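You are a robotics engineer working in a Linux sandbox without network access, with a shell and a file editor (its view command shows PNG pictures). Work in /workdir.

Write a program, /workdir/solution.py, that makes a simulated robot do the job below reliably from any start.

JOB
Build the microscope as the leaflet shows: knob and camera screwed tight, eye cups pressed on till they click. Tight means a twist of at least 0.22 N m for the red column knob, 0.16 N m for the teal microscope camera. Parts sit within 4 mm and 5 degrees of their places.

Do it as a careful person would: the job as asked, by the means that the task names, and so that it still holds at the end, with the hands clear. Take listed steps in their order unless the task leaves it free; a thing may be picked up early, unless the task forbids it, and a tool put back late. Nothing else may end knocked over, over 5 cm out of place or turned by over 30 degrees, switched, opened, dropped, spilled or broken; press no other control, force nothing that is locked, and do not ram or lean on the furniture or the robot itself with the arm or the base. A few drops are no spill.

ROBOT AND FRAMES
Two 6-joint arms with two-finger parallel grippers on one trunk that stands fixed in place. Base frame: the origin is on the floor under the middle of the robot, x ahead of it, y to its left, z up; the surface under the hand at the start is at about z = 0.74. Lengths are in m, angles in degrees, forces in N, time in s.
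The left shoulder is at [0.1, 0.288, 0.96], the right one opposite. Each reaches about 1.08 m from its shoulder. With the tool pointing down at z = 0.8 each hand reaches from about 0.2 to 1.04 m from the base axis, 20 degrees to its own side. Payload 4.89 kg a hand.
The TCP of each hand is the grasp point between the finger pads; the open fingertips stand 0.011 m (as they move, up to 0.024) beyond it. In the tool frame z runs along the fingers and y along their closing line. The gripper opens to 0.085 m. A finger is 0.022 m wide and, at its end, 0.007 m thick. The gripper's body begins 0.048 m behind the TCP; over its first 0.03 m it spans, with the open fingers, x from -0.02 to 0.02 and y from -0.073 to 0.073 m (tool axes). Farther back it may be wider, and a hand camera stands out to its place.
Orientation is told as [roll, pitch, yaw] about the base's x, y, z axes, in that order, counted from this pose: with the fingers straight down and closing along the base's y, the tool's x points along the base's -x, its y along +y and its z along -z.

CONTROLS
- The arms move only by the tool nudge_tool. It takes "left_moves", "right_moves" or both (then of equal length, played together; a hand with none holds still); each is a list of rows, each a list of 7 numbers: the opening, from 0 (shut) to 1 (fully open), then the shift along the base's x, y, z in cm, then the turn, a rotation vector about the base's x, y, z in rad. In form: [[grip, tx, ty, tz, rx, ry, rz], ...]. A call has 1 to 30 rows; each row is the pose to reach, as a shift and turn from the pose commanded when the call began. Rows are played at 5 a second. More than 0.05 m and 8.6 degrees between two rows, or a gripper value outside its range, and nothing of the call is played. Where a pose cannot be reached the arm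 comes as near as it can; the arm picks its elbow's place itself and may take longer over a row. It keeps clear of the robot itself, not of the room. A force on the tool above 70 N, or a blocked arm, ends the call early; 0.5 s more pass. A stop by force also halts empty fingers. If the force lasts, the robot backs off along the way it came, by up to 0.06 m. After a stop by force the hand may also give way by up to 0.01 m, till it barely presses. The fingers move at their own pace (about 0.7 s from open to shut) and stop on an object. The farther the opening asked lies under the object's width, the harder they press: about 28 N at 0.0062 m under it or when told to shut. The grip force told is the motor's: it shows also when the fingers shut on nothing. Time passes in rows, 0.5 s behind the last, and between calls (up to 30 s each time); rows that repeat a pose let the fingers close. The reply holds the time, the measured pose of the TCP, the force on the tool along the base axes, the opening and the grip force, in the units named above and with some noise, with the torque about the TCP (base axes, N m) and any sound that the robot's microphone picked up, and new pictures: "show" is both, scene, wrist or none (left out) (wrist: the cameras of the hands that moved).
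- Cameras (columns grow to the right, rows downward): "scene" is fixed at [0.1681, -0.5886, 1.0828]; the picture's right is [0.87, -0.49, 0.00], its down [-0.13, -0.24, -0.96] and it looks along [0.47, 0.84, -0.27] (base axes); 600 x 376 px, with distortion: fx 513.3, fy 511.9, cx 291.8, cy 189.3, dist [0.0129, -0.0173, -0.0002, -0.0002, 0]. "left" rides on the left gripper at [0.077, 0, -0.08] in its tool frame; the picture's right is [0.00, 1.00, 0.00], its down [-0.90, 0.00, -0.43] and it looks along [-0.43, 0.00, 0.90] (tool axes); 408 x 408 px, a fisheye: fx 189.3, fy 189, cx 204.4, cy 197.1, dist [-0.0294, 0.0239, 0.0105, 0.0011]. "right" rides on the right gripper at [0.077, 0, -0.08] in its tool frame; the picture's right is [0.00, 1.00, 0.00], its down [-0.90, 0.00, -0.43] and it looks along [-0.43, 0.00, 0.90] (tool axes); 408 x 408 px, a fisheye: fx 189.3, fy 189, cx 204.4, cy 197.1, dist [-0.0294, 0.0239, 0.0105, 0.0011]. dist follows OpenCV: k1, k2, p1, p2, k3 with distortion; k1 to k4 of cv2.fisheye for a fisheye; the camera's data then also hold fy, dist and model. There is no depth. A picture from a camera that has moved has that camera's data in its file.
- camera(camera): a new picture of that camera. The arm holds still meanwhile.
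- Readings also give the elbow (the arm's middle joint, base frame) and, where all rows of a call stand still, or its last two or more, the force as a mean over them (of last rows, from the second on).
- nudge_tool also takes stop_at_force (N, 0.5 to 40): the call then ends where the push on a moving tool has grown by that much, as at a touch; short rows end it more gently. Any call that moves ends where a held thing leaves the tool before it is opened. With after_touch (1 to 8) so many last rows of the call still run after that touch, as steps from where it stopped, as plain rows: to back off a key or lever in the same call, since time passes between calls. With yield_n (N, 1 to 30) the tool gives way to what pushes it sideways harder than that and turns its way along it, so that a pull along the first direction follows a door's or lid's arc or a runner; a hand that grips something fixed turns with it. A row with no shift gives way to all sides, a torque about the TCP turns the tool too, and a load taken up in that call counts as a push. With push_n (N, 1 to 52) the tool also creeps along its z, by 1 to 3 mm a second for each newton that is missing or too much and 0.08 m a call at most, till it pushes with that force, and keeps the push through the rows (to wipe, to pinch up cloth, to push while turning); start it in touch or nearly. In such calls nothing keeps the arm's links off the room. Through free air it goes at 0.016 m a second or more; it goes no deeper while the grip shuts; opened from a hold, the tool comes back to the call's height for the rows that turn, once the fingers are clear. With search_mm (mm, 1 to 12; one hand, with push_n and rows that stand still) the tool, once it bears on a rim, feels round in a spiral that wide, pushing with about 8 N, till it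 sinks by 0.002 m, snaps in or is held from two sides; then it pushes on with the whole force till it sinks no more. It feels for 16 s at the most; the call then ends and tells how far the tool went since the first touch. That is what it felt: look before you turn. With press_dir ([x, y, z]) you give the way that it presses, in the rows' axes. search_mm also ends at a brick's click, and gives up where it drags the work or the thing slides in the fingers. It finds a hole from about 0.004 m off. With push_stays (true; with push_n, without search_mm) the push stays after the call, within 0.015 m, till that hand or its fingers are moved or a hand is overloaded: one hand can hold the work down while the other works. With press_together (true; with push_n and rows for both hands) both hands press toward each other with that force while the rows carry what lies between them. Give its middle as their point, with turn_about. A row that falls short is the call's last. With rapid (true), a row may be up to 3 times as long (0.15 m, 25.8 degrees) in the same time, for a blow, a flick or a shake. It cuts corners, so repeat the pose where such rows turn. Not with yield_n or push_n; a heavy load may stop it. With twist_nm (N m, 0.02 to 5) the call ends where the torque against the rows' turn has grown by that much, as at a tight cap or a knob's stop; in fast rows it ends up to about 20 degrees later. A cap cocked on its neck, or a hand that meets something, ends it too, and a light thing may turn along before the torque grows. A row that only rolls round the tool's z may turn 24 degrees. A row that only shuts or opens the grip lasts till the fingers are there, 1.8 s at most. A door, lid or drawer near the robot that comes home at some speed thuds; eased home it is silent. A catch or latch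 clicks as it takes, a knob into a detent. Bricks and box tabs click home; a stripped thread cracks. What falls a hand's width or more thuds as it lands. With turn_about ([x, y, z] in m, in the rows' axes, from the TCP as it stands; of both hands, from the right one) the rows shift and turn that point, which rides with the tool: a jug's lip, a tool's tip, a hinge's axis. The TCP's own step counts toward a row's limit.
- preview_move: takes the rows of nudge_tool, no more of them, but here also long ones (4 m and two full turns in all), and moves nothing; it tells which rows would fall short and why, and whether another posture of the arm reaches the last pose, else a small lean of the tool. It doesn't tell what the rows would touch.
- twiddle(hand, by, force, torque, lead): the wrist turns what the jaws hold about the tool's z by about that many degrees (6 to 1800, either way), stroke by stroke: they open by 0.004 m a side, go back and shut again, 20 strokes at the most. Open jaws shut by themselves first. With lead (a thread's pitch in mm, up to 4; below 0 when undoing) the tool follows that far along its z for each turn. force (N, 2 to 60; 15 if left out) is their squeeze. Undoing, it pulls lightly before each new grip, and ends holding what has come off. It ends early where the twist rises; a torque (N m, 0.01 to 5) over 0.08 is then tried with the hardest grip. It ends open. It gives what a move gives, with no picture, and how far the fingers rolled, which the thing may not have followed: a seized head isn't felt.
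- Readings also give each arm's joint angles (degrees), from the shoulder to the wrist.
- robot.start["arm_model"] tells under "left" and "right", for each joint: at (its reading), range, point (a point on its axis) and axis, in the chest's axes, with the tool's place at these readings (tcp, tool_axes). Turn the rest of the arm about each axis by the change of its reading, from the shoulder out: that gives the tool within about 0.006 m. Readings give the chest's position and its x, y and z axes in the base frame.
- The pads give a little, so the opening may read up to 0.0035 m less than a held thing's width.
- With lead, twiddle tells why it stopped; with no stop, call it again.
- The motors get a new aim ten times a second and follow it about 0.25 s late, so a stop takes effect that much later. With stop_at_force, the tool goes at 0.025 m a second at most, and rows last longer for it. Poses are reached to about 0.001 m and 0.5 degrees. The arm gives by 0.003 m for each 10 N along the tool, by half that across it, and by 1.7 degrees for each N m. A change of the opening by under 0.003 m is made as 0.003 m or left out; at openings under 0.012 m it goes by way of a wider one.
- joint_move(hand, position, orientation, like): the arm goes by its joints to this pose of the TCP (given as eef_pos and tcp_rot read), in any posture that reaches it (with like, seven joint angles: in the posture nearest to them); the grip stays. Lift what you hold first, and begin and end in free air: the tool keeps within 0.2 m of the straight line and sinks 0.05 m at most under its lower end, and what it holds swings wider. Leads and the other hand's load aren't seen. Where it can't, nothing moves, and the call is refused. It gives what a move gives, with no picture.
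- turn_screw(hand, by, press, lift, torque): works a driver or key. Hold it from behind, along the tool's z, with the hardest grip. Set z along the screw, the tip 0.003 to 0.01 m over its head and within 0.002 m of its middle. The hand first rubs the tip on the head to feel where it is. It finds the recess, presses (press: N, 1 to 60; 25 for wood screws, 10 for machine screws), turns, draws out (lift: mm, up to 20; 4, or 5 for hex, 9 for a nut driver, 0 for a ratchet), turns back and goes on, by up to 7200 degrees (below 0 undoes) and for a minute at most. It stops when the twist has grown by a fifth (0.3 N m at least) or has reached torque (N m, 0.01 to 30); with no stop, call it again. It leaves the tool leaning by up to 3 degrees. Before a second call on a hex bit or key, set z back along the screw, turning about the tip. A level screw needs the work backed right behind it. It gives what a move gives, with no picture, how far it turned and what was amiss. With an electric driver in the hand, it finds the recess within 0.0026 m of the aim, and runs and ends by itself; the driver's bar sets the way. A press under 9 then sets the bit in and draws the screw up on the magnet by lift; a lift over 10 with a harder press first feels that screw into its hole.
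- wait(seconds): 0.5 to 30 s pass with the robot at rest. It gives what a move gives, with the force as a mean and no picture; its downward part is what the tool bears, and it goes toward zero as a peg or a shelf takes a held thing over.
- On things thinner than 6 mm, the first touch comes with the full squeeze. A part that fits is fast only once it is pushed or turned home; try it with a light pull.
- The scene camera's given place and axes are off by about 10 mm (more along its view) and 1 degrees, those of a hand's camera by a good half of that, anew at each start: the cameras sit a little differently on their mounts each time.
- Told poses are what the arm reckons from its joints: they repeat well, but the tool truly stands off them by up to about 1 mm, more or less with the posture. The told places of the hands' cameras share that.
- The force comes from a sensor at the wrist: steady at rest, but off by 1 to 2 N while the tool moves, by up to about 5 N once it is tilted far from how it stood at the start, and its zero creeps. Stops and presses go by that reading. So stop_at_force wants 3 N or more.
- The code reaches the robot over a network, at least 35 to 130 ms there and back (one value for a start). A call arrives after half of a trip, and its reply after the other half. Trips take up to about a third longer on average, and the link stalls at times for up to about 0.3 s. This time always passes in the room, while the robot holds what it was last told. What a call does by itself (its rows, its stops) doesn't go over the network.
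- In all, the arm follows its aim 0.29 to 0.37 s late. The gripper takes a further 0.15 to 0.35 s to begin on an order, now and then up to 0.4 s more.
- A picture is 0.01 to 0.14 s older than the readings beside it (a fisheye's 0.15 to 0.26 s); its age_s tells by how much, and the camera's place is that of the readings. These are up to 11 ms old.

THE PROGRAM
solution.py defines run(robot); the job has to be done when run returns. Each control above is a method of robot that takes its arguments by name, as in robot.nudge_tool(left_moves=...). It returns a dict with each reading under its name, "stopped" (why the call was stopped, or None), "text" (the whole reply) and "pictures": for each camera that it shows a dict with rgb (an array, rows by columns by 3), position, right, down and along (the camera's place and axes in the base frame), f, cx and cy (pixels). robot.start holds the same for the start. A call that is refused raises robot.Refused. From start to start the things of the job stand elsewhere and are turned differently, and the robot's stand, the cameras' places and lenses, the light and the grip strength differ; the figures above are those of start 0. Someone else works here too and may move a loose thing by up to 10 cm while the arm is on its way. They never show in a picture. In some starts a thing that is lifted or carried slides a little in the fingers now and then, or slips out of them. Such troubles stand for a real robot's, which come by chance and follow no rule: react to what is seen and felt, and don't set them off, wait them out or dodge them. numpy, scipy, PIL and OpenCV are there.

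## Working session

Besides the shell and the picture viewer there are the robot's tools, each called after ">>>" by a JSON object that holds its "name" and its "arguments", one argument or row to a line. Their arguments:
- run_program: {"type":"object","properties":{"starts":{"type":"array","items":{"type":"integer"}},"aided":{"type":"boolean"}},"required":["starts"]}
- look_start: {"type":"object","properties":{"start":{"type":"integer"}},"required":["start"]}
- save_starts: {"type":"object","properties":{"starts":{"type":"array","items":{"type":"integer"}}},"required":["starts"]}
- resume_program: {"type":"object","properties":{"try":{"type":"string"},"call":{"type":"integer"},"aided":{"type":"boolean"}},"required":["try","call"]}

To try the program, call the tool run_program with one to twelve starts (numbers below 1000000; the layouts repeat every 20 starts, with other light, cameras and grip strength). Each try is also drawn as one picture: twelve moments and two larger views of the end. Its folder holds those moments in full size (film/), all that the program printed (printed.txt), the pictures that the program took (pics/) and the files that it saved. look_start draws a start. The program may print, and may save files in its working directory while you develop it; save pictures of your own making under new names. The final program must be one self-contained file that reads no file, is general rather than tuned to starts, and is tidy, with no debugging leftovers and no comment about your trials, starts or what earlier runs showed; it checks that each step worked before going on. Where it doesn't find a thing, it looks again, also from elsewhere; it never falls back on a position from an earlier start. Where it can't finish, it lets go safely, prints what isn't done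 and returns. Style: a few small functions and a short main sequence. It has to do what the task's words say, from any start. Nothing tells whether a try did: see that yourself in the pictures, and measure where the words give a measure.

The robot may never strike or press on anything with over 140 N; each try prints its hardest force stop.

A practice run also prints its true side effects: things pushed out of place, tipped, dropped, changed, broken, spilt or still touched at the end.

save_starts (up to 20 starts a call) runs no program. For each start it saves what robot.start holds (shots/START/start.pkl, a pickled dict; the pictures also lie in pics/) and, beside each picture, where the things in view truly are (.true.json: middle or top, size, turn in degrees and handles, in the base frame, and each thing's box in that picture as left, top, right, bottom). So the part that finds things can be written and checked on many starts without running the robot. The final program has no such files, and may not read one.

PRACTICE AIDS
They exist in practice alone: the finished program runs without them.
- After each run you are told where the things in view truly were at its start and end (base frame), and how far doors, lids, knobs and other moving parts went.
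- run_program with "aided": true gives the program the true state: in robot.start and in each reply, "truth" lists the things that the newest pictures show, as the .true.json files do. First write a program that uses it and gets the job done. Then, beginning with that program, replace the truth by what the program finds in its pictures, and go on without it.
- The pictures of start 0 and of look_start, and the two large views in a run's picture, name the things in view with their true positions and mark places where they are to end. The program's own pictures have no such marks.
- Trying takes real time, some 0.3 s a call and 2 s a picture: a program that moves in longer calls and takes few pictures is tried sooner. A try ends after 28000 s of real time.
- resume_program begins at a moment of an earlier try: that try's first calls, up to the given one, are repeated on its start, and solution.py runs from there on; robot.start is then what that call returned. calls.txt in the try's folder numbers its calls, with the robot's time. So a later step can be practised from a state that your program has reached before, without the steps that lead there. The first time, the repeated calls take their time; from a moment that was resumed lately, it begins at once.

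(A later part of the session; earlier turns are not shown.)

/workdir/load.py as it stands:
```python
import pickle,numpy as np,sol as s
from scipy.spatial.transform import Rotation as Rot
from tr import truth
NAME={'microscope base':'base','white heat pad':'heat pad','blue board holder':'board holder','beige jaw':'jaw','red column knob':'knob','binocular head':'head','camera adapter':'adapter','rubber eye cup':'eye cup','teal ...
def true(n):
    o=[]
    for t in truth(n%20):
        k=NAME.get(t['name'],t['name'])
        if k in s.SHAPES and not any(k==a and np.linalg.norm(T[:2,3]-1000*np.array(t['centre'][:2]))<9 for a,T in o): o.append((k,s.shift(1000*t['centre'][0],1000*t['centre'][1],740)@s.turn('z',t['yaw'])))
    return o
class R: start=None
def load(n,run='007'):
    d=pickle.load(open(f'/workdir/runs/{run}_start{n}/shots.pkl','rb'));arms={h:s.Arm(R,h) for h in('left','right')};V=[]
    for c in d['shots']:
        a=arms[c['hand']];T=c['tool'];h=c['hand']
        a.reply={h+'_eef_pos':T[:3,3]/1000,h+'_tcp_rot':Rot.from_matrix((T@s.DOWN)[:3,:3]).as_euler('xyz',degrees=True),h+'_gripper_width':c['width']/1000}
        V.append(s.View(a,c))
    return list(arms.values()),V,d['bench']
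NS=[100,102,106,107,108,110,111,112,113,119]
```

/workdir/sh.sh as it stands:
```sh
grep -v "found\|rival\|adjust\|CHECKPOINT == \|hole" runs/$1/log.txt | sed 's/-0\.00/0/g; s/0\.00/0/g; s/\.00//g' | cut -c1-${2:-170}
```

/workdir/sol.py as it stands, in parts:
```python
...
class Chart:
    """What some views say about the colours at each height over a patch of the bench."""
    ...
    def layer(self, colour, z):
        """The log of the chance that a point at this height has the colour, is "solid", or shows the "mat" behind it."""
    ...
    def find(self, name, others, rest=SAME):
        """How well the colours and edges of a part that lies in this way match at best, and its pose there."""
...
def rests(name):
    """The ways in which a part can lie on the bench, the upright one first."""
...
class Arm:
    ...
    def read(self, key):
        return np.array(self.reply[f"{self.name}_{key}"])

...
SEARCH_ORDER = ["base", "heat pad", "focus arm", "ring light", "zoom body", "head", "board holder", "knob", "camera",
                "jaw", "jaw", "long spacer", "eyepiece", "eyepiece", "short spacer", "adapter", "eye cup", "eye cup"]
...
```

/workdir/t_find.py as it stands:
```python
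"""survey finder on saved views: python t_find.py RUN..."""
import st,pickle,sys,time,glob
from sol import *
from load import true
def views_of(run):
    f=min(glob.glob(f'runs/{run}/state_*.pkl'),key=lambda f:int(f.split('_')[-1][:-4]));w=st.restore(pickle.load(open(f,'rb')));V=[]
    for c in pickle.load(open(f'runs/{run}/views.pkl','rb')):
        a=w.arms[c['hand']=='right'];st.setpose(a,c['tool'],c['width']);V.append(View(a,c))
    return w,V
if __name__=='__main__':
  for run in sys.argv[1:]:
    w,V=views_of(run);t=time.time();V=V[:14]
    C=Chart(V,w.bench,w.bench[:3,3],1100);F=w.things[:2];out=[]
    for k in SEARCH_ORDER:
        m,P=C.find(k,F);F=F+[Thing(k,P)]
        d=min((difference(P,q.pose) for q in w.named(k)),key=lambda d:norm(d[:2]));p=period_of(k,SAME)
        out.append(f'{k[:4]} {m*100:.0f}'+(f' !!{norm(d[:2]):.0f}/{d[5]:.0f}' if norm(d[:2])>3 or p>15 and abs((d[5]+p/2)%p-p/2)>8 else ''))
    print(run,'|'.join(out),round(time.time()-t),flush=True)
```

```bash
cd /workdir && bash sh.sh 017_start116 | grep -v "before grasp 0\.[6-9]\|gripped None\|HEARD\|dropped\|lowered" | cut -c1-150
```

```text
  35   98.1 CHECKPOINT ==== drop long spacer
  52  149.3 again long spacer [0.23 0.41 0.24] [896.45 258.74 758.07] 89.77 [-36.69 8.90 18.07 -74.39 65.37 74.27]
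  52  149.3 TRUTH [([0.894, 0.279, 0.758], 90)] belief [894.01 278.59 758.15] 89.77
  52  149.3 NO PLAN
  52  149.3 CHECKPOINT ==== drop eye cup
  69  191.3 again eye cup [0.09 0.58] [886.03 -3.90 756.58] 89.79 [125.76 -17.08 16.58 -0.74 126.71 -127.18]
  69  191.3 TRUTH [([0.556, -0.023, 0.747], 0)] belief [886.12 -11.30 756.61] 89.79
  69  191.3 plan 118.75 left eye cup [-22.56 0 3.95 0 -105 0] 33.80 FERRY 89.79 90 lean 33.33 15
  71  205.8 before grasp 0.59 [0.40 -0.12 0 0 0 0.76]
  77  217.0 hold 0.63 90.10 [-0.06 -0.03] loose 0.81 115.23 [-2.14 0.34 2.64 -0.11 1.71 0.07] 32 
  82  225.7 set down 0.78 False [-0.08 0.35 0 0 0 0.70]
  82  225.7 TRUTH [([0.556, -0.023, 0.747], 0)] belief [768.01 20.22 756.87] 90
  82  225.7 plan 5.69 right eye cup [-8.68 0 29.73 0 -30 0] 33.80  90 30 lean 60 55.02
  90  243.8 hold 0.49 63.61 [-0.06 -0.01] loose 0.60 77.30 [-1.81 0.65 2.43 -0.25 0.15 0.03] 31.60 
  95  252.1 set down 0.75 False [1.32 -0.04 0 0 0 -0.92]
  95  252.1 DIRECT
  95  252.1 CHECKPOINT ==== drop jaw
 112  296.2 again jaw [0.19 0.54 0.28 0.21] [730.44 690.90 747.74] 88.21 [3.48 6.20 7.74 -98.08 42.23 101.29]
 112  296.2 TRUTH [([0.722, 0.7, 0.748], 90), ([0.615, 0.613, 0.752], 0)] belief [721.90 699.88 748.13] 88.21
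 112  296.2 plan 0.27 left board holder [0 0 23.09 0 0 0] 50 FERRY 0 0 lean 0 0
 120  341.6 hold 0.84 376.30 [-0.23 0.42] loose 0.87 389.12 [0.25 0.45 -0.57 0.03 -0.07 0.06] 50.10 
 125  349.5 set down 0.87 False [-0.13 0.35 0 0 0 0.05]
 125  349.5 TRUTH [([0.722, 0.7, 0.748], 90), ([0.615, 0.613, 0.752], 0)] belief [721.90 699.88 748.13] 88.21
 125  349.5 plan 115.78 left jaw [16.01 0 -8.01 0 135 0] 40 FERRY 88.21 90 lean 46.79 45
 133  378.5 hold 0.61 69.44 [0.49 0.69] loose 0.57 81.02 [-5.73 -0.04 6.64 -0.09 8.25 0.03] 40 
 138  386.6 set down 0.81 False [-0.22 0.29 0 0 0 0.06]
 138  386.6 TRUTH [([0.619, 0.411, 0.748], 90), ([0.615, 0.613, 0.752], 0)] belief [618.54 410.89 747.75] 90
 138  386.6 plan 17.60 left jaw [-19.61 0 31.82 0 -60 0] 40 FERRY 90 0 lean 30 60
 147  413.9 hold 0.69 72.81 [-0.26 0.13] loose 0.70 110.65 [0.69 0.47 0.96 -0.33 -5.32 0.21] 40 SLID
 152  421.7 set down 0.85 False [-1.40 -2.74 0 0 0 0.31]
 152  421.7 TRUTH [([0.617, 0.407, 0.753], 0), ([0.615, 0.613, 0.752], 0)] belief [616.60 407.26 752.40] 0
 152  421.7 plan 0.15 left jaw [0 0 38.45 0 0 90] 16  0 0 lean 0 0
 152  421.7 UPRIGHT
 152  421.7 CHECKPOINT ==== drop zoom body
 169  462.7 again zoom body [0.10 0.46 0.13 0.28 0.21 0.22 0.07 0.15] [630.25 121.56 767.60] 89.60 [-163.77 36.98 27.60 -81.56 43.84 -43.81]
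 169  462.7 TRUTH [([0.665, 0.145, 0.768], 90)] belief [665.22 144.90 767.90] 89.60
 169  462.7 plan 16.38 left zoom body [0 -8.23 54.75 46.72 -46.72 80.93] 69.50 FERRY 89.60 0 lean 29.60 60
 177  495.2 hold 0.61 268.86 [1.05 0.24] loose 0.59 294.61 [0.67 0.19 0.67 -0.19 1.19 0.01] 72 
 182  503.6 set down 0.73 False [-1.28 1.55 0 0 0 1.17]
 182  503.6 TRUTH [([0.708, 0.11, 0.782], 0)] belief [706.72 111.55 782.05] 0
 182  503.6 plan 0.48 left zoom body [0 0 69.92 0 0 0] 56  0 0 lean 0 0
 182  503.6 UPRIGHT
 182  503.6 CHECKPOINT ==== drop adapter
 184  508.7 before grasp 0.02 [-1.71 -3.90 0 0 0 0]
 184  508.7 MISSING knob 0.27
 184  508.7 NO DROP something is not as it was
 184  508.7 CHECKPOINT ==== drop short spacer
 193  528.4 again knob [0.61 0.24] [575.38 109.91 740] 0 [-4.90 -2.76 0 0 0 0]
 202  551.2 again adapter [0.15 0.20 0.24] [737.28 103.93 783.08] 179.18 [96.25 -40.34 43.08 -23.48 -177.78 -0.74]
 211  574.1 again adapter [0.11 0.22 0.19] [624.08 152.56 755.15] 88.47 [-16.95 8.29 15.15 96.17 70.99 -122]
 220  597.9 again adapter [0.14 0.16 0.20] [600.83 131.99 783] 178.02 [-40.21 -12.28 43 -23.52 -177.93 3.01]
 229  624.5 again adapter [0.13 0.16 0.21] [600.09 131.11 782.99] 178.52 [-40.95 -13.16 42.99 23.44 177.82 2.09]
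 238  650.0 again adapter [0.09 0.19 0.20] [600.17 131.06 782.99] 178.43 [-40.87 -13.21 42.99 23.48 178.07 2.38]
 247  673.1 again adapter [0.08 0.23 0.20] [620.95 157.34 755.18] 93 [-20.08 13.07 15.18 88.09 80.71 -110.70]
 273  749.1 again adapter [0.36 0.15 0.31] [1140.56 -256.12 740] 0 [499.52 -400.39 0 0 0 15]
 282  787.0 again adapter [0.11 0.15 0.19] [600.77 133.26 782.94] 175.49 [-40.26 -11.01 42.94 23.46 177.92 -7.03]
 299  849.0 again short spacer [0.61 0.27 0.15] [816.19 -16.79 740] 0 [-4.87 61.02 0 0 0 27.09]
 299  849.0 TRUTH [([0.816, -0.017, 0.751], 180)] belief [816.19 -16.79 751] 0
 299  849.0 plan 1 left short spacer [0 0 28.12 0 0 0] 36  0 0 lean 0 0
 299  849.0 UPRIGHT
 299  849.0 CHECKPOINT ==== drop eyepiece
 301  857.0 before grasp 0.56 [-0.01 0.39 0 0 0 0]
 316  896.7 again eyepiece [0.14 0.43 0.24] [871.72 76.38 754.95] 91.74 [-13.97 3.23 14.95 -109.54 -11.74 97.71]
 316  896.7 MISSING adapter 0.05
 325  923.6 again adapter [0.16 0.24 0.19] [721.80 138.32 755.02] 90.32 [80.76 -5.95 15.02 25.82 94.94 -69.43]
 334  949.4 again adapter [0.11 0.19 0.19] [622.38 154.32 755.36] 89.01 [-18.66 10.05 15.36 91.76 74.16 -118.59]
 343  976.2 again adapter [0.14 0.16 0.19] [604.18 133.39 783.12] 178.47 [-36.85 -10.88 43.12 23.35 177.61 -2]
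 352 1003.9 again adapter [0.10 0.19 0.10] [782.08 428.27 755.05] 90.48 [141.05 284 15.05 -108.73 -14.32 100.49]
 378 1078.7 again adapter [0.43 0.16 0.39] [1140.52 -255.72 740] 0 [499.49 -399.99 0 0 0 15]
 387 1113.3 again adapter [0.33 0.16 0.19] [1043.36 -186.23 740] 0 [402.32 -330.50 0 0 0 15]
 387 1113.3 TRUTH [([0.849, 0.085, 0.755], 90), ([0.63, 0.055, 0.764], 0)] belief [848.59 83.79 754.21] 91.74
 387 1113.3 plan 18.63 right eyepiece [-16.14 0 33.32 0 -75 0] 30 FERRY 91.74 0 lean 16.74 75
 395 1191.6 STOPPED stopped in row 4 (right hand): the held thing left the tool; the commanded pose is now the measured one 0
 395 1191.6 TROUBLE the eyepiece slipped out of the hand
 405 1338.8 again eyepiece [0.15 0.39 0.22] [871.34 76.99 754.74] 90.76 [1.50 -2.97 14.74 -108.32 -10.77 97.91]
 405 1338.8 TRUTH [([0.849, 0.085, 0.755], 90), ([0.63, 0.055, 0.764], 0)] belief [848.32 84.74 754.41] 90.76
 405 1338.8 plan 18.85 right eyepiece [-16.14 0 33.32 0 -75 0] 30 FERRY 90.76 0 lean 15.76 75
 416 1389.2 hold 0.25 48.25 [-0.45 1.06] loose 0.62 118.14 [1.70 0.80 2.05 -0.39 1.58 0.64] 29.30 SLID
 421 1398.5 set down 0.53 False [0.53 -0.22 0 0 0 0]
 421 1398.5 TRUTH [([0.618, 0.199, 0.764], 0), ([0.63, 0.055, 0.764], 0)] belief [618.53 199.78 764.30] 0
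 421 1398.5 plan 0 left eyepiece [0 0 46.71 0 0 0] 30  0 30 lean 0 30
 421 1398.5 UPRIGHT
 421 1398.5 CHECKPOINT ==== drop focus arm
 438 1441.2 again focus arm [0.61 0.26 0.09 0.10 0.12] [829.95 459.66 740] 0 [-0.76 0.13 0 0 0 -100.27]
 438 1441.2 TRUTH [([0.83, 0.46, 0.765], 0)] belief [829.95 459.66 765] 0
 438 1441.2 plan 0.03 left focus arm [0 56 48.08 0 0 90] 44  0 0 lean 0 0
 438 1441.2 UPRIGHT
 438 1441.2 CHECKPOINT ==== drop camera
 440 1453.5 before grasp 0.54 [-0.23 -1.03 0 0 0 -1.07]
 456 1498.4 again camera [0.36 0.12 0.48 0.28] [704.77 -28.01 758.71] 89.96 [-11.09 -4.49 18.71 126.96 -0.12 -127.05]
 456 1498.4 TRUTH [([0.604, 0.135, 0.759], 65)] belief [685.77 -28.08 758.73] 89.96
 456 1498.4 plan 6.39 left camera [-8.46 0 48.35 0 -30 0] 37.80 FERRY 89.96 0 lean 59.96 30
 464 1525.2 hold 0.72 79.87 [0.66 0.52] loose 0.89 98.88 [0.89 0.39 0.69 -0.08 -1 0.46] 38 
 469 1534.3 set down 0.75 False [1.16 -0.02 0 0 0 1.95]
 469 1534.3 TRUTH [([0.604, 0.135, 0.759], 65)] belief [679.16 -40.02 759] 0
 469 1534.3 plan 0.01 left camera [0 0 45.92 0 0 0] 37.80  0 0 lean 0 0
 469 1534.3 UPRIGHT
 469 1534.3 CHECKPOINT end
```

```bash
cd /workdir && ls runs/017_start109/pics | sed -n '50,70p' | tr '\n' ' '; python - <<'E'
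import json,glob
f=sorted(glob.glob('/workdir/runs/017_start109/pics/*.json'))[40];print(f,open(f).read()[:700])
E
export OMP_NUM_THREADS=1; python - <<'E'
import resource
from t_find import *
w,V=views_of('016_start116');print(resource.getrusage(0).ru_maxrss/1e3)
C=Chart(V[:14],w.bench,w.bench[:3,3],1100);F=w.things[:2]
for k in SEARCH_ORDER:C.find(k,F)
print(resource.getrusage(0).ru_maxrss/1e3,C.layer.cache_info(),C.layer('mat',0).dtype,C.layer('mat',0).shape)
for i in range(3):
    C=Chart(V+V,w.bench,w.bench[:3,3],1100)
    for r in rests('eyepiece'):C.find('eyepiece',F,r)
    print(resource.getrusage(0).ru_maxrss/1e3)
E
```

```text
070_left.png 072_left.json 072_left.png 074_left.json 074_left.png 078_left.json 078_left.png 081_left.json 081_left.png 088_left.json 088_left.png 093_left.json 093_left.png 097_left.json 097_left.png 103_left.json 103_left.png 109_left.json 109_left.png 111_left.json 111_left.png /workdir/runs/017_start109/pics/140_right.json {"position": [0.5118, -0.2152, 1.0352], "right": [-0.1495, 0.9888, -0.0017], "down": [0.8065, 0.1229, 0.5783], "along": [0.572, 0.0851, -0.8158], "f": 189.3, "cx": 204.4, "cy": 197.1, "fy": 189.0, "dist": [-0.0294, 0.0239, 0.0105, 0.0011], "model": "fisheye", "age_s": 0.209}
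140.084
435.284 CacheInfo(hits=65628, misses=64, maxsize=None, currsize=64) float32 (429, 562)
936.132
1441.064
1938.728
```

```bash
cd /workdir && ls && wc -l src/*.py && free -m
```

```text
M.npy
a.txt
an.py
an2.py
an3.py
ba.py
bench0.py
build.sh
cal.json
cal2.py
ed.py
fake.py
fit3.py
fit4.py
g.py
geo.py
leaf.py
lib0.py
load.py
mk.py
mkworlds.py
mounts.pkl
mounts2.pkl
ortho.py
pics
pm.json
pm.py
runs
sh.sh
shots
smoke.py
sol.py
solution.py
src
src_old
st.py
start0
t.py
t1.py
t2.py
t3.py
t_adj.py
t_col.py
t_dbg.py
t_fall.py
t_find.py
t_obs.py
t_plan.py
t_sl.py
t_v.py
t_ver.py
t_why.py
top.py
tr.py
v
vw.py
wall.py
worlds.pkl
   21 src/d_cam.py
   22 src/d_common.py
   62 src/d_drop.py
   30 src/d_exp.py
   12 src/d_main.py
   20 src/d_room.py
   51 src/d_survey.py
   68 src/dev.py
  119 src/m1_geo.py
   51 src/m1b_parts.py
   73 src/m2_view.py
  180 src/m2b_fit.py
  186 src/m2c_find.py
  144 src/m3_arm.py
  207 src/m4_world.py
  181 src/m5_plan.py
  348 src/m6_task.py
   24 src/m7_main.py
 1799 total
               total        used        free      shared  buff/cache   available
Mem:            3984         345        3505          13         355        3638
Swap:              0           0           0
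```

```bash
cd /workdir && cat src/m1_geo.py src/m1b_parts.py
```

```text
"""Build the microscope of the leaflet. Lengths are in mm, angles in degrees, poses are 4 x 4 matrices."""
import contextlib
import functools
import itertools
from collections import namedtuple

import cv2
import numpy as np
from numpy.linalg import inv, norm
from scipy.optimize import least_squares
from scipy.spatial import ConvexHull
from scipy.spatial.transform import Rotation

TABLE = 740.0
SAME = np.eye(4)
DOWN = np.diag([-1.0, 1, -1, 1])


class Trouble(Exception):
    """Something did not work out, but may at another attempt."""


class Defeat(Exception):
    """The job cannot be finished."""


# ---------------------------------------------------------------- poses and solids

def shift(x=0, y=0, z=0):
    pose = np.eye(4)
    pose[:3, 3] = x, y, z
    return pose


def turn(axis, degrees):
    i, j = {"x": (1, 2), "y": (2, 0), "z": (0, 1)}[axis]
    pose = np.eye(4)
    pose[i, i] = pose[j, j] = np.cos(np.radians(degrees))
    pose[j, i] = np.sin(np.radians(degrees))
    pose[i, j] = -pose[j, i]
    return pose


def motion(six):
    """The pose of a shift and a rotation vector."""
    pose = shift(*six[:3])
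    pose[:3, :3] = Rotation.from_rotvec(six[3:], degrees=True).as_matrix()
    return pose


def difference(start, end):
    """The shift and the rotation vector from one pose to another, in the base's axes."""
    rotation = Rotation.from_matrix(end[:3, :3] @ start[:3, :3].T)
    return np.r_[end[:3, 3] - start[:3, 3], rotation.as_rotvec(degrees=True)]


def slant(pose):
    """The angle between a pose's z and the vertical."""
    return np.degrees(np.arccos(np.clip(pose[2, 2], -1, 1)))


def apply(pose, points):
    return points @ pose[:3, :3].T + pose[:3, 3]


def rect(width, depth, radius=0.0, x=0.0, y=0.0):
    return x, y, width / 2, depth / 2, radius


def disc(diameter, x=0.0, y=0.0):
    return rect(diameter, diameter, diameter / 2, x, y)


Prism = namedtuple("Prism", "outline bottom top colour holes at bevel", defaults=((), SAME, 0.0))


def outline_distance(outline, points):
    x, y, a, b, r = outline
    u, v = np.abs(points[..., 0] - x) - a + r, np.abs(points[..., 1] - y) - b + r
    return np.hypot(np.maximum(u, 0), np.maximum(v, 0)) + np.minimum(np.maximum(u, v), 0) - r


def distance(shape, points):
    """The signed distance of points from a list of prisms."""
    nearest = np.inf
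    for prism in shape:
        local = apply(inv(prism.at), points)
        side = outline_distance(prism.outline, local)
        for hole in prism.holes:
            side = np.maximum(side, -outline_distance(hole, local))
        end = np.maximum(prism.bottom - local[..., 2], local[..., 2] - prism.top)
        outside = np.hypot(np.maximum(side, 0), np.maximum(end, 0))
        nearest = np.minimum(nearest, outside + np.minimum(np.maximum(side, end), 0))
    return nearest


def rim(outline, step):
    """Points round an outline, and their outward normals."""
    x, y, a, b, r = outline
    points, normals = [], []
    for normal in np.array([[1.0, 0], [0, 1], [-1, 0], [0, -1]]):
        tangent = np.array([-normal[1], normal[0]])
        half = abs(tangent @ [a, b]) - r
        along = spread(-half, half, step)
        points.append(normal * [a, b] + np.outer(along, tangent))
        normals.append(np.tile(normal, (len(along), 1)))
        arc = spread(0, r * np.pi / 2, step) / max(r, 1e-9)
        normals.append(np.outer(np.cos(arc), normal) + np.outer(np.sin(arc), tangent))
        points.append((normal + tangent) * [a - r, b - r] + r * normals[-1])
    return np.vstack(points) + [x, y], np.vstack(normals)


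def spread(low, high, step):
    count = int((high - low) / step + 0.5)
    return low + (np.arange(count) + 0.5) / max(count, 1) * (high - low)


def at_height(points, z):
    return np.c_[points, np.full(len(points), z)]


# ---------------------------------------------------------------- the parts, each with z = 0 at its foot

def pair(make):
    return [make(1), make(-1)]


def side_knobs(diameter, y, z, inner, outer):
    return pair(lambda s: Prism(disc(diameter), inner, outer, "black", at=shift(0, y, z) @ turn("y", 90 * s), bevel=0.5))


def tube_mouth(side):
    return shift(31 * side, -28.6, 52.7) @ turn("x", 30)


SHAPES = {
    "base": [Prism(rect(170.2, 220.2, 14.7), 0, 18, "grey", bevel=1), Prism(rect(49.5, 49.5, 2, 0, 75), 18, 48, "grey"),
             Prism(rect(24.6, 24.6, 0.5, 0, 75), 48, 187.6, "metal"), Prism(disc(5.7, 0, 75), 187.6, 200, "metal"),
             *pair(lambda s: Prism(disc(5.4, 50 * s, -35), 18, 35, "metal"))],
    "heat pad": [Prism(rect(119.7, 49.9, 3.5), 0, 8, "white", pair(lambda s: disc(6.2, 50 * s)))],
    "board holder": [Prism(rect(119.4, 49.7, 3), 0, 11.8, "blue",
                           pair(lambda s: disc(6.4, 50 * s)) + pair(lambda s: rect(16.7, 40.8, 0, 28 * s)))],
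    "jaw": [Prism(rect(15.5, 39.7), 0, 19, "beige"), Prism(rect(9.9, 39.7), 19, 24.8, "beige")],
    "long spacer": [Prism(rect(35.8, 35.8, 3), 0, 40, "black", [rect(25.7, 25.7)])],
    "short spacer": [Prism(rect(35.8, 35.8, 3), 0, 22, "black", [rect(25.7, 25.7)])],
    "ring light": [Prism(rect(39.6, 39.6, 3, 0, 63), 0, 27.8, "black", [rect(25.4, 25.4, 0, 0, 63)]),
                   Prism(disc(72, 0, -47), 0, 11.3, "black", [disc(46.2, 0, -47)]),
                   Prism(rect(28.2, 64, 0, 0, 17), 0, 9, "black"), Prism(disc(8, 0, 14.7), 9, 9.1, "red")],
    "focus arm": [Prism(rect(55.8, 164, 4), 0, 18, "white", [rect(44.7, 48.7, 0, 0, -50), rect(25.5, 25.5, 0, 0, 60)]),
                  Prism(rect(44, 73.8, 4, 0, 45), 18, 50, "white", [rect(25.5, 25.5, 0, 0, 60)]),
                  *side_knobs(28.6, 26, 34, 22, 36.3)],
    "knob": [Prism(disc(33.5), 0, 16.5, "red", bevel=0.5)],
    "zoom body": [Prism(rect(52, 56, 3), 33, 74.3, "white", bevel=0.7), Prism(rect(35.8, 39.7), 74.3, 84, "metal"),
                  Prism(rect(43.6, 47.6), 14.3, 33, "black"), Prism(disc(36.3), 0, 14.3, "black"),
                  *side_knobs(24.6, 0, 54.3, 26, 34.6), *pair(lambda s: Prism(disc(14, 9 * s), 84, 84.1, "glass"))],
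    "head": [Prism(rect(55.7, 63.9, 3, 0, 7.2), 0, 28.5, "white"),
             Prism(disc(29.6, 0, 23.3), 28.5, 52, "black", [disc(25, 0, 23.3)]),
             *pair(lambda s: Prism(disc(29.6), -23.7, 0, "black", [disc(25)], tube_mouth(s))),
             *pair(lambda s: Prism(disc(34), -36, -23.7, "white", (), tube_mouth(s)))],
    "eyepiece": [Prism(disc(22.4), 0, 20, "metal"), Prism(disc(29.7), 20, 39.5, "black"),
                 Prism(disc(25.8), 39.5, 48.5, "black"), Prism(disc(18), 48.5, 48.6, "glass")],
    "eye cup": [Prism(disc(33.8), 0, 14.8, "black", [disc(27.4)])],
    "adapter": [Prism(disc(22.5), 0, 20.5, "metal"), Prism(disc(30.3), 20.5, 37.3, "metal"),
                Prism(disc(22.7), 37.3, 43, "metal"), Prism(disc(15.6), 43, 43.1, "glass")],
    "camera": [Prism(rect(37.5, 37.5, 2), 6, 38, "teal", bevel=0.6), Prism(disc(31), 0, 6, "black")],
    "socket": [Prism(rect(14.5, 5), 38, 38.1, "black")],
    "leaflet": [Prism(rect(421, 190), 0, 2, "white"),
                Prism(rect(421, 2), 0, 335, "white", at=shift(0, -94) @ turn("x", -28.6))],
    "power supply": [Prism(rect(106, 180, 3), 0, 138, "slate")],
}
```

```bash
cd /workdir && cat src/m2_view.py src/m2b_fit.py
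```

```text
# ---------------------------------------------------------------- pictures

CAMERA = shift(77, 0, -80) @ turn("y", -25.45) @ turn("z", 90)


class View:
    """A picture of a hand's fisheye camera; its place follows the arm's calibration."""

    def __init__(self, arm, picture):
        self.arm, self.tool, self.width, self.lens, self.rgb = arm, arm.pose, arm.width, picture, picture["rgb"]
        self.smooth = cv2.GaussianBlur(self.rgb.astype(np.float32), (0, 0), 0.6) + 1

    @property
    def pose(self):
        return self.tool @ CAMERA @ motion(self.arm.mount)

    def bend(self, angle):
        return angle * np.polyval([*self.lens["dist"][::-1], 1], angle * angle)

    def project(self, points):
        local = apply(inv(self.pose), points)
        radius = np.hypot(local[..., 0], local[..., 1]) + 1e-9
        flat = local[..., :2] * (self.bend(np.arctan2(radius, local[..., 2])) / radius)[..., None]
        return flat * [self.lens["f"], self.lens["fy"]] + [self.lens["cx"], self.lens["cy"]]

    def rays(self, pixels):
        """Directions of pixels, in the camera's axes."""
        flat = (pixels - [self.lens["cx"], self.lens["cy"]]) / [self.lens["f"], self.lens["fy"]]
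        radius, angles = norm(flat, axis=-1, keepdims=True) + 1e-9, np.linspace(0, 1.6, 2000)
        angle = np.interp(radius, self.bend(angles), angles)
        return np.concatenate([flat / radius * np.sin(angle), np.cos(angle)], -1)

    def open_area(self):
        """The pixels that show neither the lens's rim nor the hand itself."""
        rays = self.rays(np.indices(self.rgb.shape[1::-1]).T).astype(np.float32)
        hand = hand_balls(self.width)
        centres = apply(inv(self.pose) @ self.tool, hand[:, :3])
        area = (rays[..., 2] > 0.46) & (rays[..., 1] < 0.75)
        for centre, radius in zip(centres, hand[:, 3] + 1.5):
            if norm(centre) > radius + 35:
                area &= rays @ centre.astype(np.float32) < np.sqrt(centre @ centre - radius ** 2)
        return area


def sample(image, pixels, how=cv2.INTER_LINEAR):
    return cv2.remap(image, pixels.astype(np.float32), None, how)


def calibrate(arm, views):
    """Find how the camera sits on the hand, from the features that its pictures share."""
    sift, features, matches = cv2.SIFT_create(1500, contrastThreshold=0.02, enable_precise_upscale=True), [], []
    for view in views:
        grey = cv2.cvtColor(view.rgb, cv2.COLOR_RGB2GRAY)
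        points, codes = sift.detectAndCompute(grey, cv2.erode(view.open_area.astype(np.uint8), np.ones((9, 9))))
        features.append((view, view.rays(np.array([point.pt for point in points])), codes))
    for (one, rays1, codes1), (two, rays2, codes2) in itertools.combinations(features, 2):
        best = [a for a, b in cv2.BFMatcher().knnMatch(codes1, codes2, k=2) if a.distance < 0.7 * b.distance]
        matches.append((one, rays1[[m.queryIdx for m in best]], two, rays2[[m.trainIdx for m in best]]))

    def errors(mount):
        arm.mount, gaps = mount, [mount / [8, 8, 12, 0.6, 0.6, 0.6] / 3]
        for one, rays1, two, rays2 in matches:
            a, b, line = rays1 @ one.pose[:3, :3].T, rays2 @ two.pose[:3, :3].T, two.pose[:3, 3] - one.pose[:3, 3]
            scale = np.hypot(norm(np.cross(a, line), axis=1), norm(np.cross(b, line), axis=1))
            gaps.append(one.lens["f"] * (np.cross(a, b) @ line) / scale)
        return np.concatenate(gaps)

    for scale in (3, 1, 0.4):
        arm.mount = least_squares(errors, arm.mount, loss="cauchy", f_scale=scale).x
    return errors(arm.mount)


# ---------------------------------------------------------------- fitting shapes to edges

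class Thing:
    def __init__(self, name, pose, shape=None):
        self.name, self.pose, self.shape, self.missing = name, pose, shape or SHAPES[name], False
        self.points = rim_points(self.shape, 8)
        self.radius = norm(self.points, axis=1).max()


def rim_points(shape, step):
    return np.vstack([apply(p.at, at_height(rim(p.outline, step)[0], z))
                      for p in shape for z in (p.bottom, (p.bottom + p.top) / 2, p.top)])


def edges(shape, eye, step):
    """Points and directions of a shape's rims, and of its contours as seen from the eye."""
    points, tangents = [], []
    for prism in shape:
        local, found = apply(inv(prism.at), eye), []
        for outline, bevel in [(prism.outline, prism.bevel)] + [(hole, 0) for hole in prism.holes]:
            ring, normals = rim(outline, step)
            for z in {prism.bottom + bevel, prism.top - bevel}:
                found.append((at_height(ring - bevel * normals, z), at_height(normals @ [[0, 1], [-1, 0]], 0)))
        x, y, a, b, r = prism.outline
        heights = spread(prism.bottom, prism.top, step)
        for corner, side in itertools.product(np.array([[1, 1], [1, -1], [-1, 1], [-1, -1]]), (1, -1)):
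            centre = corner * [a - r, b - r] + [x, y]
            sight = local[:2] - centre
            angle = np.arctan2(sight[1], sight[0]) + side * np.arccos(min(1, r / norm(sight)))
            normal = np.array([np.cos(angle), np.sin(angle)])
            if (normal * corner > 0).all() and norm(sight) > r:
                found.append((np.c_[np.tile(centre + r * normal, (len(heights), 1)), heights],
                              np.tile([0, 0, 1.0], (len(heights), 1))))
        points += [apply(prism.at, p) for p, _ in found]
        tangents += [t @ prism.at[:3, :3].T for _, t in found]
    return np.vstack(points), np.vstack(tangents)


def crossing(outline, eye, rays, grow):
    """Where rays enter and leave an outline."""
    x, y, a, b, r = outline
    angles = np.arange(24) * np.pi / 12
    normals = np.c_[np.cos(angles), np.sin(angles)]
    speed = rays[:, :2] @ normals.T + 1e-12
    at = (np.abs(normals) @ [a - r, b - r] + r + grow + normals @ ([x, y] - eye[:2])) / speed
    return np.where(speed < 0, at, -np.inf).max(1), np.where(speed > 0, at, np.inf).min(1)


def hidden(thing, eye, points, grow):
    """Which points lie behind a thing that is grown by so much."""
    covered = np.zeros(len(points), bool)
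    sights, centre = points - eye, thing.pose[:3, 3] - eye
    near = np.flatnonzero(norm(np.cross(sights, centre), axis=1) < (thing.radius + 5) * norm(sights, axis=1))
    for prism in thing.shape if len(near) else ():
        back, more = inv(thing.pose @ prism.at), grow - prism.bevel
        origin, rays = apply(back, eye), sights[near] @ back[:3, :3].T + 1e-12
        ends = (np.array([[prism.bottom - more], [prism.top + more]]) - origin[2]) / rays[:, 2]
        enter, leave = crossing(prism.outline, origin, rays, more)
        enter, leave = np.maximum(enter, ends.min(0)).clip(0), np.minimum(leave, ends.max(0)).clip(None, 1)
        hit = (enter < leave) & (prism.top - prism.bottom + 2 * more > 0)
        for hole in prism.holes:
            first, last = crossing(hole, origin, rays, -more)
            hit &= (first > enter) | (last < leave)
        covered[near] |= hit
    return covered


def seek(image, pixels, normals, reach):
    """The offset and the strength of the edge next to each pixel, along its normal."""
    steps = np.arange(-reach - 1, reach + 1.1, 0.5)
    lines = pixels[:, None] + normals[:, None] * steps[:, None]
    profile = sum(sample(image, lines + k * (normals @ [[0, 1], [-1, 0]])[:, None], cv2.INTER_CUBIC) for k in (-1, 0, 1))
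    slope = norm(profile[:, 2:] - profile[:, :-2], axis=2) / 3
    before, middle, after, steps = slope[:, :-2], slope[:, 1:-1], slope[:, 2:], steps[2:-2]
    merit = middle * (middle >= before) * (middle > after) * np.exp(-(steps / reach) ** 2)
    best = np.arange(len(pixels)), merit.argmax(1)
    bend = np.minimum(before - 2 * middle + after, -1e-6)[best]
    found = merit[best] > 0
    return found * (steps[best[1]] + 0.25 * (before - after)[best] / bend), found * middle[best]


Marks = namedtuple("Marks", "view thing points pixels normals weights")

# The share of the expected edge points that pictures bear out, and their number.
Match = namedtuple("Match", "share count")


def measure(view, thing, others, reach):
    """Pair the visible edges of a thing with edges in a picture."""
    eye = view.pose[:3, 3]
    grain = norm(eye - thing.pose[:3, 3]) / view.lens["f"]
    points, tangents = edges(thing.shape, apply(inv(thing.pose), eye), max(1.5, 2.5 * grain))
    places = apply(thing.pose, points)
    seen = sample(view.open_area.astype(np.uint8), view.project(places)[None], cv2.INTER_NEAREST)[0] > 0
    for other in others:
        seen[seen] = ~hidden(other, eye, places[seen], -0.4 if other is thing else 1.0)
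    if seen.sum() < 8:
        return None
    pixels = view.project(places[seen])
    normals = (view.project(apply(thing.pose, points + 0.1 * tangents)[seen]) - pixels) @ [[0, 1], [-1, 0]]
    normals /= norm(normals, axis=1, keepdims=True) + 1e-9
    offsets, strengths = seek(view.smooth, pixels, normals, reach)
    return Marks(view, thing, points[seen], pixels + normals * offsets[:, None], normals, ((strengths - 3) / 12).clip(0, 1))


def misfit(marks):
    return ((marks.view.project(apply(marks.thing.pose, marks.points)) - marks.pixels) * marks.normals).sum(1)


def fit(pairs, others, assign, spreads, reaches):
    """Adjust the numbers that assign() takes till the things match their views."""
    values, spreads = np.zeros(len(spreads)), np.array(spreads, float)
    for reach in reaches:
        assign(values)
        marks = list(filter(None, (measure(view, thing, others, reach) for view, thing in pairs)))
        if not marks:
            return Match(0.0, 0.0)
        weights, slopes = np.concatenate([m.weights for m in marks]), []
        for nudge in np.vstack([np.diag(spreads) * 1e-3, 0 * spreads]):
            assign(values + nudge)
            slopes.append(np.concatenate([misfit(m) for m in marks]))
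        errors, step = slopes.pop(), np.zeros(len(values))
        slopes = (np.array(slopes) - errors) * 1e3
        for _ in range(8):
            trusted = slopes * weights / (1 + ((errors + step @ slopes) / (reach / 4)) ** 2) ** 2
            step = -np.linalg.solve(trusted @ slopes.T + np.eye(len(values)), trusted @ errors + values / spreads)
        values += step * spreads
    assign(values)
    borne = weights * (np.abs(errors + step @ slopes) < 0.8)
    return Match(borne.mean(), borne.sum())


FLAT = (10, 10, 0, 0, 0, 10)


def locate(thing, views, others, spreads=FLAT, reaches=(5, 3, 2, 1.5), about=None, riders=()):
    """Fit a thing's pose. The spreads tell how far it may shift and turn in the axes of about, or in level ones."""
    about = shift(*thing.pose[:3, 3]) if about is None else about
    free, relative = np.flatnonzero(spreads), {each: inv(about) @ each.pose for each in (thing, *riders)}

    def assign(values):
        moved = about @ motion(values @ np.eye(6)[free])
        for each, pose in relative.items():
            each.pose = moved @ pose

    return fit(list(itertools.product(views, relative)), {thing, *others}, assign, np.array(spreads)[free], reaches)


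def refit(thing, views, others, starts, *options):
    """Fit a thing from several starts, and keep the pose that most edges bear out."""
    results = []
    for thing.pose in starts:
        results.append((locate(thing, views, others, *options), thing.pose))
    match, thing.pose = max(results, key=lambda result: result[0].count)
    return match


def in_sight(view, thing, others):
    """The share of a thing that a view should show."""
    places = apply(thing.pose, thing.points)
    seen = sample(view.open_area.astype(np.uint8), view.project(places)[None], cv2.INTER_NEAREST)[0] > 0
    for other in set(others) - {thing}:
        seen[seen] = ~hidden(other, view.pose[:3, 3], places[seen], 2)
    return seen.mean()


def adjust(arm, views, things, others):
    """Fit how the camera sits on the hand, together with the places of things that stand on the bench."""
    mount, poses = arm.mount, [thing.pose for thing in things]

    def assign(values):
        arm.mount = mount + values[:6]
        for thing, pose, (x, y, yaw) in zip(things, poses, values[6:].reshape(-1, 3)):
            thing.pose = pose @ shift(x, y) @ turn("z", yaw)

    pairs = [(view, thing) for view in views for thing in others
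             if view.arm is arm and norm(view.pose[:3, 3] - thing.pose[:3, 3]) < 520]
    return fit(pairs, others, assign, [2, 2, 3, 0.2, 0.2, 0.2] + [5] * 3 * len(things), (2.5, 1.5, 1.5))
```

```bash
cd /workdir && cat src/m2c_find.py
```

```text
# ---------------------------------------------------------------- finding things by their colours

# The mean and spread of log green, log red/green and log blue/green, all counted from the bench mat's.
COLOURS = {"mat": ((0, 0, 0), (0.6, 0.08, 0.08)), "black": ((-1.2, 0.28, 0.1), (0.5, 0.25, 0.25)),
           "white": ((0.7, 0.4, 0.14), (0.45, 0.1, 0.1)), "grey": ((-0.2, 0.37, 0.22), (0.4, 0.1, 0.08)),
           "blue": ((-0.5, -0.12, 0.62), (0.7, 0.15, 0.18)), "teal": ((0, -0.08, 0.35), (0.5, 0.14, 0.12)),
           "beige": ((0.1, 0.54, -0.3), (0.5, 0.13, 0.13)), "red": ((-0.5, 1.2, 0.1), (0.6, 0.35, 0.2)),
           "glass": ((-0.6, 0.37, 0.5), (0.7, 0.12, 0.22)), "metal": ((0, 0.38, 0.18), (0.9, 0.13, 0.2)),
           "slate": ((0, 0.3, 0.3), (0.5, 0.07, 0.07))}
CELL = 3.0


def greenish(view):
    red, green, blue = view.smooth.transpose(2, 0, 1)
    return (green > 1.25 * red) & (green > 1.05 * blue) & (green > 25) & view.open_area


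def likeness(view):
    """How well each pixel matches each colour."""
    logs = np.log(view.smooth) @ np.float32([[0, 1, 0], [1, -1, -1], [0, 0, 1]])
    logs -= np.median(logs[greenish(view)], 0)
    return {name: view.open_area * np.exp(-0.5 * (((logs - np.float32(mean)) / np.float32(width)) ** 2).sum(2))
            for name, (mean, width) in COLOURS.items()}


def grid(xs, ys, z):
    return np.stack(np.meshgrid(xs, ys, [z], indexing="ij"), -1)[:, :, 0]


def find_bench(views):
    """The bench top's frame: at its front left corner, with x into the depth and y to the left."""
    cells = grid(np.arange(-300, 1700, 4.0), np.arange(-1700, 1200, 4.0), TABLE)
    votes, looks = np.zeros((2, *cells.shape[:2]))
    for view in views:
        pixels, weight = view.project(cells), norm(cells - view.pose[:3, 3], axis=2) ** -4
        votes += weight * sample(greenish(view).astype(np.float32), pixels)
        looks += weight * sample(view.open_area.astype(np.float32), pixels)
    mat = cv2.morphologyEx((votes > 0.5 * looks).astype(np.uint8), cv2.MORPH_OPEN, np.ones((5, 5)))
    _, labels, sizes, _ = cv2.connectedComponentsWithStats(cv2.dilate(mat, np.ones((11, 11))))
    points = cells[(labels == 1 + sizes[1:, 4].argmax()) & (mat > 0)][:, :2]
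    _, (depth, length), angle = cv2.minAreaRect(points.astype(np.float32))
    frame = turn("z", (angle + 90 * (depth > length) + 90) % 180 - 90)
    local = points @ frame[:2, :2]
    return frame @ shift(local[:, 0].min(), local[:, 1].max(), TABLE)


class Chart:
    """What some views say about the colours at each height over a patch of the bench."""

    def __init__(self, views, bench, place, half):
        self.views, self.bench, self.maps = views, bench, [likeness(view) for view in views]
        middle = apply(inv(bench), place)[:2]
        low, high = (middle - half).clip([-45, -1040], [550, -50]), (middle + half).clip([50, -950], [640, 45])
        self.cells = grid(np.arange(low[0], high[0], CELL), np.arange(low[1], high[1], CELL), 0)
        self.places, self.on_bench = apply(bench, self.cells), (self.cells[..., 0] > 0) & (self.cells[..., 1] < 0)
        self.weights = [np.float32((400 / norm(self.places - view.pose[:3, 3], axis=2)) ** 3) for view in views]
        self.pixels, self.layer = functools.lru_cache(8)(self.pixels), functools.cache(self.layer)

    def pixels(self, z):
        return [view.project(self.places + [0, 0, z]).astype(np.float32) for view in self.views]

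    def layer(self, colour, z):
        """The log of the chance that a point at this height has the colour, is "solid", or shows the "mat" behind it."""
        power, total, looks = (3 if colour in ("mat", "solid") else 1), 0, 0.02
        for view, maps, weight, pixels in zip(self.views, self.maps, self.weights, self.pixels(z)):
            total += weight * sample(maps.get(colour, maps["mat"]), pixels) ** power
            looks += weight * sample(view.open_area.astype(np.float32), pixels)
        chance = np.where(self.on_bench | (power == 1), (total / looks) ** (1 / power), 0.5)
        return np.log(0.05 + np.pad(1 - chance if colour == "solid" else chance, 100))

    def match(self, probes, yaw):
        """How well the probes match at each place, from 0 to 1."""
        (rows, columns), score = self.cells.shape[:2], 0
        for colour, points in probes.items():
            steps = np.rint(apply(turn("z", yaw), points) / CELL).astype(int) + 100
            score += sum(self.layer(colour, 4 * z)[i:i + rows, j:j + columns]
                         for (i, j, _), z in zip(steps, np.rint(points[:, 2] / 4))) / len(points)
        return np.exp(score / len(probes))

    def guesses(self, probes, others=(), period=360):
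        """Likely poses of a thing that stands on the bench beside the others, with their scores, best first."""
        yaws = np.arange(0, period, min(15, 600 / norm(probes["mat"][:, :2], axis=1).max()))
        scores = np.array([self.match(probes, yaw) for yaw in yaws]) * self.on_bench
        for other in others:
            near = norm(self.places - other.pose[:3, 3], axis=2) < other.radius + 10
            filled = [prism._replace(holes=()) for prism in other.shape]
            scores[:, near] *= distance(filled, apply(inv(other.pose), self.places[near] + [0, 0, 7])) > 10
        while True:
            k, i, j = np.unravel_index(scores.argmax(), scores.shape)
            yield scores[k, i, j], self.bench @ shift(*self.cells[i, j]) @ turn("z", yaws[k])
            alike = np.abs((yaws - yaws[k] + period / 2) % period - period / 2) <= 45
            scores[alike[:, None, None] & (norm(self.cells - self.cells[i, j], axis=2) < 25)] = 0

    def find(self, name, others, rest=SAME):
        """How well the colours and edges of a part that lies in this way match at best, and its pose there."""
        thing, results = Thing(name, SAME), []
        for score, place in itertools.islice(self.guesses(probes_of(name, rest), others, period_of(name, rest)), 6):
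            if results and score < 0.85 * results[0][2]:
                break
            thing.pose = place @ rest
            views = sorted(self.views, key=lambda view: norm(view.pose[:3, 3] - place[:3, 3]))[:7]
            spreads = FLAT if rest is SAME else (10, 10, 1, 4, 4, 10)
            results.append((score * locate(thing, views, others, spreads, (4, 2.5, 1.5)).share, thing.pose, score))
        return max(results, key=lambda result: result[0])[:2]


def turn_by_hole(view, thing):
    """The knob's faces differ by its threaded hole alone: turn its pose over if a view shows the other face."""
    x, y, z = apply(inv(thing.pose), view.pose[:3, 3])
    if thing.name != "knob" or abs(z) < 0.7 * np.hypot(x, y) or norm([x, y, z]) > 380:
        return False
    pixels = view.project(apply(thing.pose, grid(np.arange(-9, 10), np.arange(-9, 10), 16.5 * (z > 0))))
    reds, in_view = sample(view.smooth, pixels)[..., 0], sample(view.open_area.astype(np.float32), pixels).min() > 0
    log("hole", z, np.percentile(reds, 3) / np.median(reds), in_view)  #D
    wrong = in_view and (np.percentile(reds, 3) < 0.7 * np.median(reds)) == (z > 0)
    if wrong:
        thing.pose = thing.pose @ shift(z=16.5) @ turn("x", 180)
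    return wrong


FOLDS = {"heat pad": 2, "board holder": 2, "jaw": 2, "zoom body": 2, "long spacer": 4, "short spacer": 4, "camera": 4,
         "knob": 24, "eyepiece": 24, "eye cup": 24, "adapter": 24}


def period_of(name, rest):
    """The turn on the bench after which a part looks the same again."""
    return 360 // FOLDS.get(name, 1) if abs(rest[2, 2]) > 0.99 else 360


def twins(name, pose):
    """The poses in which a part looks just as in this one."""
    return [pose @ turn("z", yaw) for yaw in range(0, 360, period_of(name, SAME))]


@functools.cache
def rests(name):
    """The ways in which a part can lie on the bench, the upright one first."""
    points = rim_points(SHAPES[name], 2)
    cloud = np.random.default_rng(0).uniform(points.min(0), points.max(0), (20000, 3))
    middle = cloud[distance(SHAPES[name], cloud) < 0].mean(0)
    rocks = np.array([(turn("z", yaw) @ turn("x", 10))[:3, 2] for yaw in range(0, 360, 30)])
    found, same = [SAME], [turn("x", 180)] * (len(SHAPES[name]) == 1)
    for face in sorted(ConvexHull(points - middle).equations.round(3).tolist(), key=lambda face: -face[3]):
        rest = motion(np.r_[0, 0, 0, Rotation.align_vectors([0, 0, -1], face[:3])[0].as_rotvec(degrees=True)])
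        steady = (apply(rest, points - middle) @ rocks.T).min(0).max() < face[3] + 0.04
        if steady and all(twin[2, :3] @ rest[2, :3] < 0.96 for known in found + same for twin in twins(name, known)):
            found.append(shift(z=-face[3]) @ rest @ shift(*-middle))
    return found


def probes_of(name, rest):
    """Points on a lying part's upper faces by colour, points in it, and points round it through which the mat shows."""
    rng, faces, solid = np.random.default_rng(0), {}, []

    def gap(points):
        return distance(SHAPES[name], apply(inv(rest), points))

    for prism in (prism for prism in SHAPES[name] if min(prism.outline[2:4]) > 4.5):
        x, y, a, b, _ = prism.outline
        inner = rng.uniform([x - a, y - b, prism.bottom], [x + a, y + b, prism.top], (600, 3))
        inner = inner[distance([prism._replace(bottom=-999, top=999, at=SAME)], inner) < -1]
        ring = rim(prism.outline, 0.5)[0]
        skin = [at_height(inner[:, :2], prism.top), at_height(inner[:, :2], prism.bottom)]
        if prism.top > prism.bottom + 4:
            skin.append(np.c_[ring, rng.uniform(prism.bottom + 1, prism.top - 1, len(ring))])
        skin = apply(rest @ prism.at, rng.permutation(np.vstack(skin)))
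        top = skin[(gap(skin + [0, 0, 0.5]) > 0.4) & (gap(skin + [0, 0, 9]) > 4)][:30]
        if len(top) and prism.at is SAME:
            faces.setdefault(prism.colour, []).append(top)
        solid.append(top if prism.colour in ("metal", "glass") else apply(rest @ prism.at, inner[:30]))
    corners = apply(rest, rim_points(SHAPES[name], 8))
    low, high = corners.min(0) - 12, corners.max(0) + 12
    points = rng.uniform([low[0], low[1], -20], [high[0], high[1], min(high[2], 70)], (8000, 3)).clip([-999, -999, 0])
    beneath = np.min([gap(points * [1, 1, 0] + [0, 0, z]) for z in (1, 20, 35, 50)], 0)
    faces.update(solid=solid, mat=[points[(np.abs(gap(points) - 10) < 4) & (beneath > 6 - 0.3 * points[:, 2])]])
    return {colour: rng.permutation(np.vstack(found))[:90 if colour == "mat" else 45] for colour, found in faces.items()}


def front_probes(name):
    """Probes for a big thing whose far side is out of sight: its rim, and the mat before it."""
    prism = SHAPES[name][0]
    ring, normals = rim(prism.outline, 12)
    return {prism.colour: at_height(ring - 5 * normals, prism.top)[ring[:, 1] < 90],
            "mat": at_height(ring + 7 * normals, 0)[ring[:, 1] < -55]}
```

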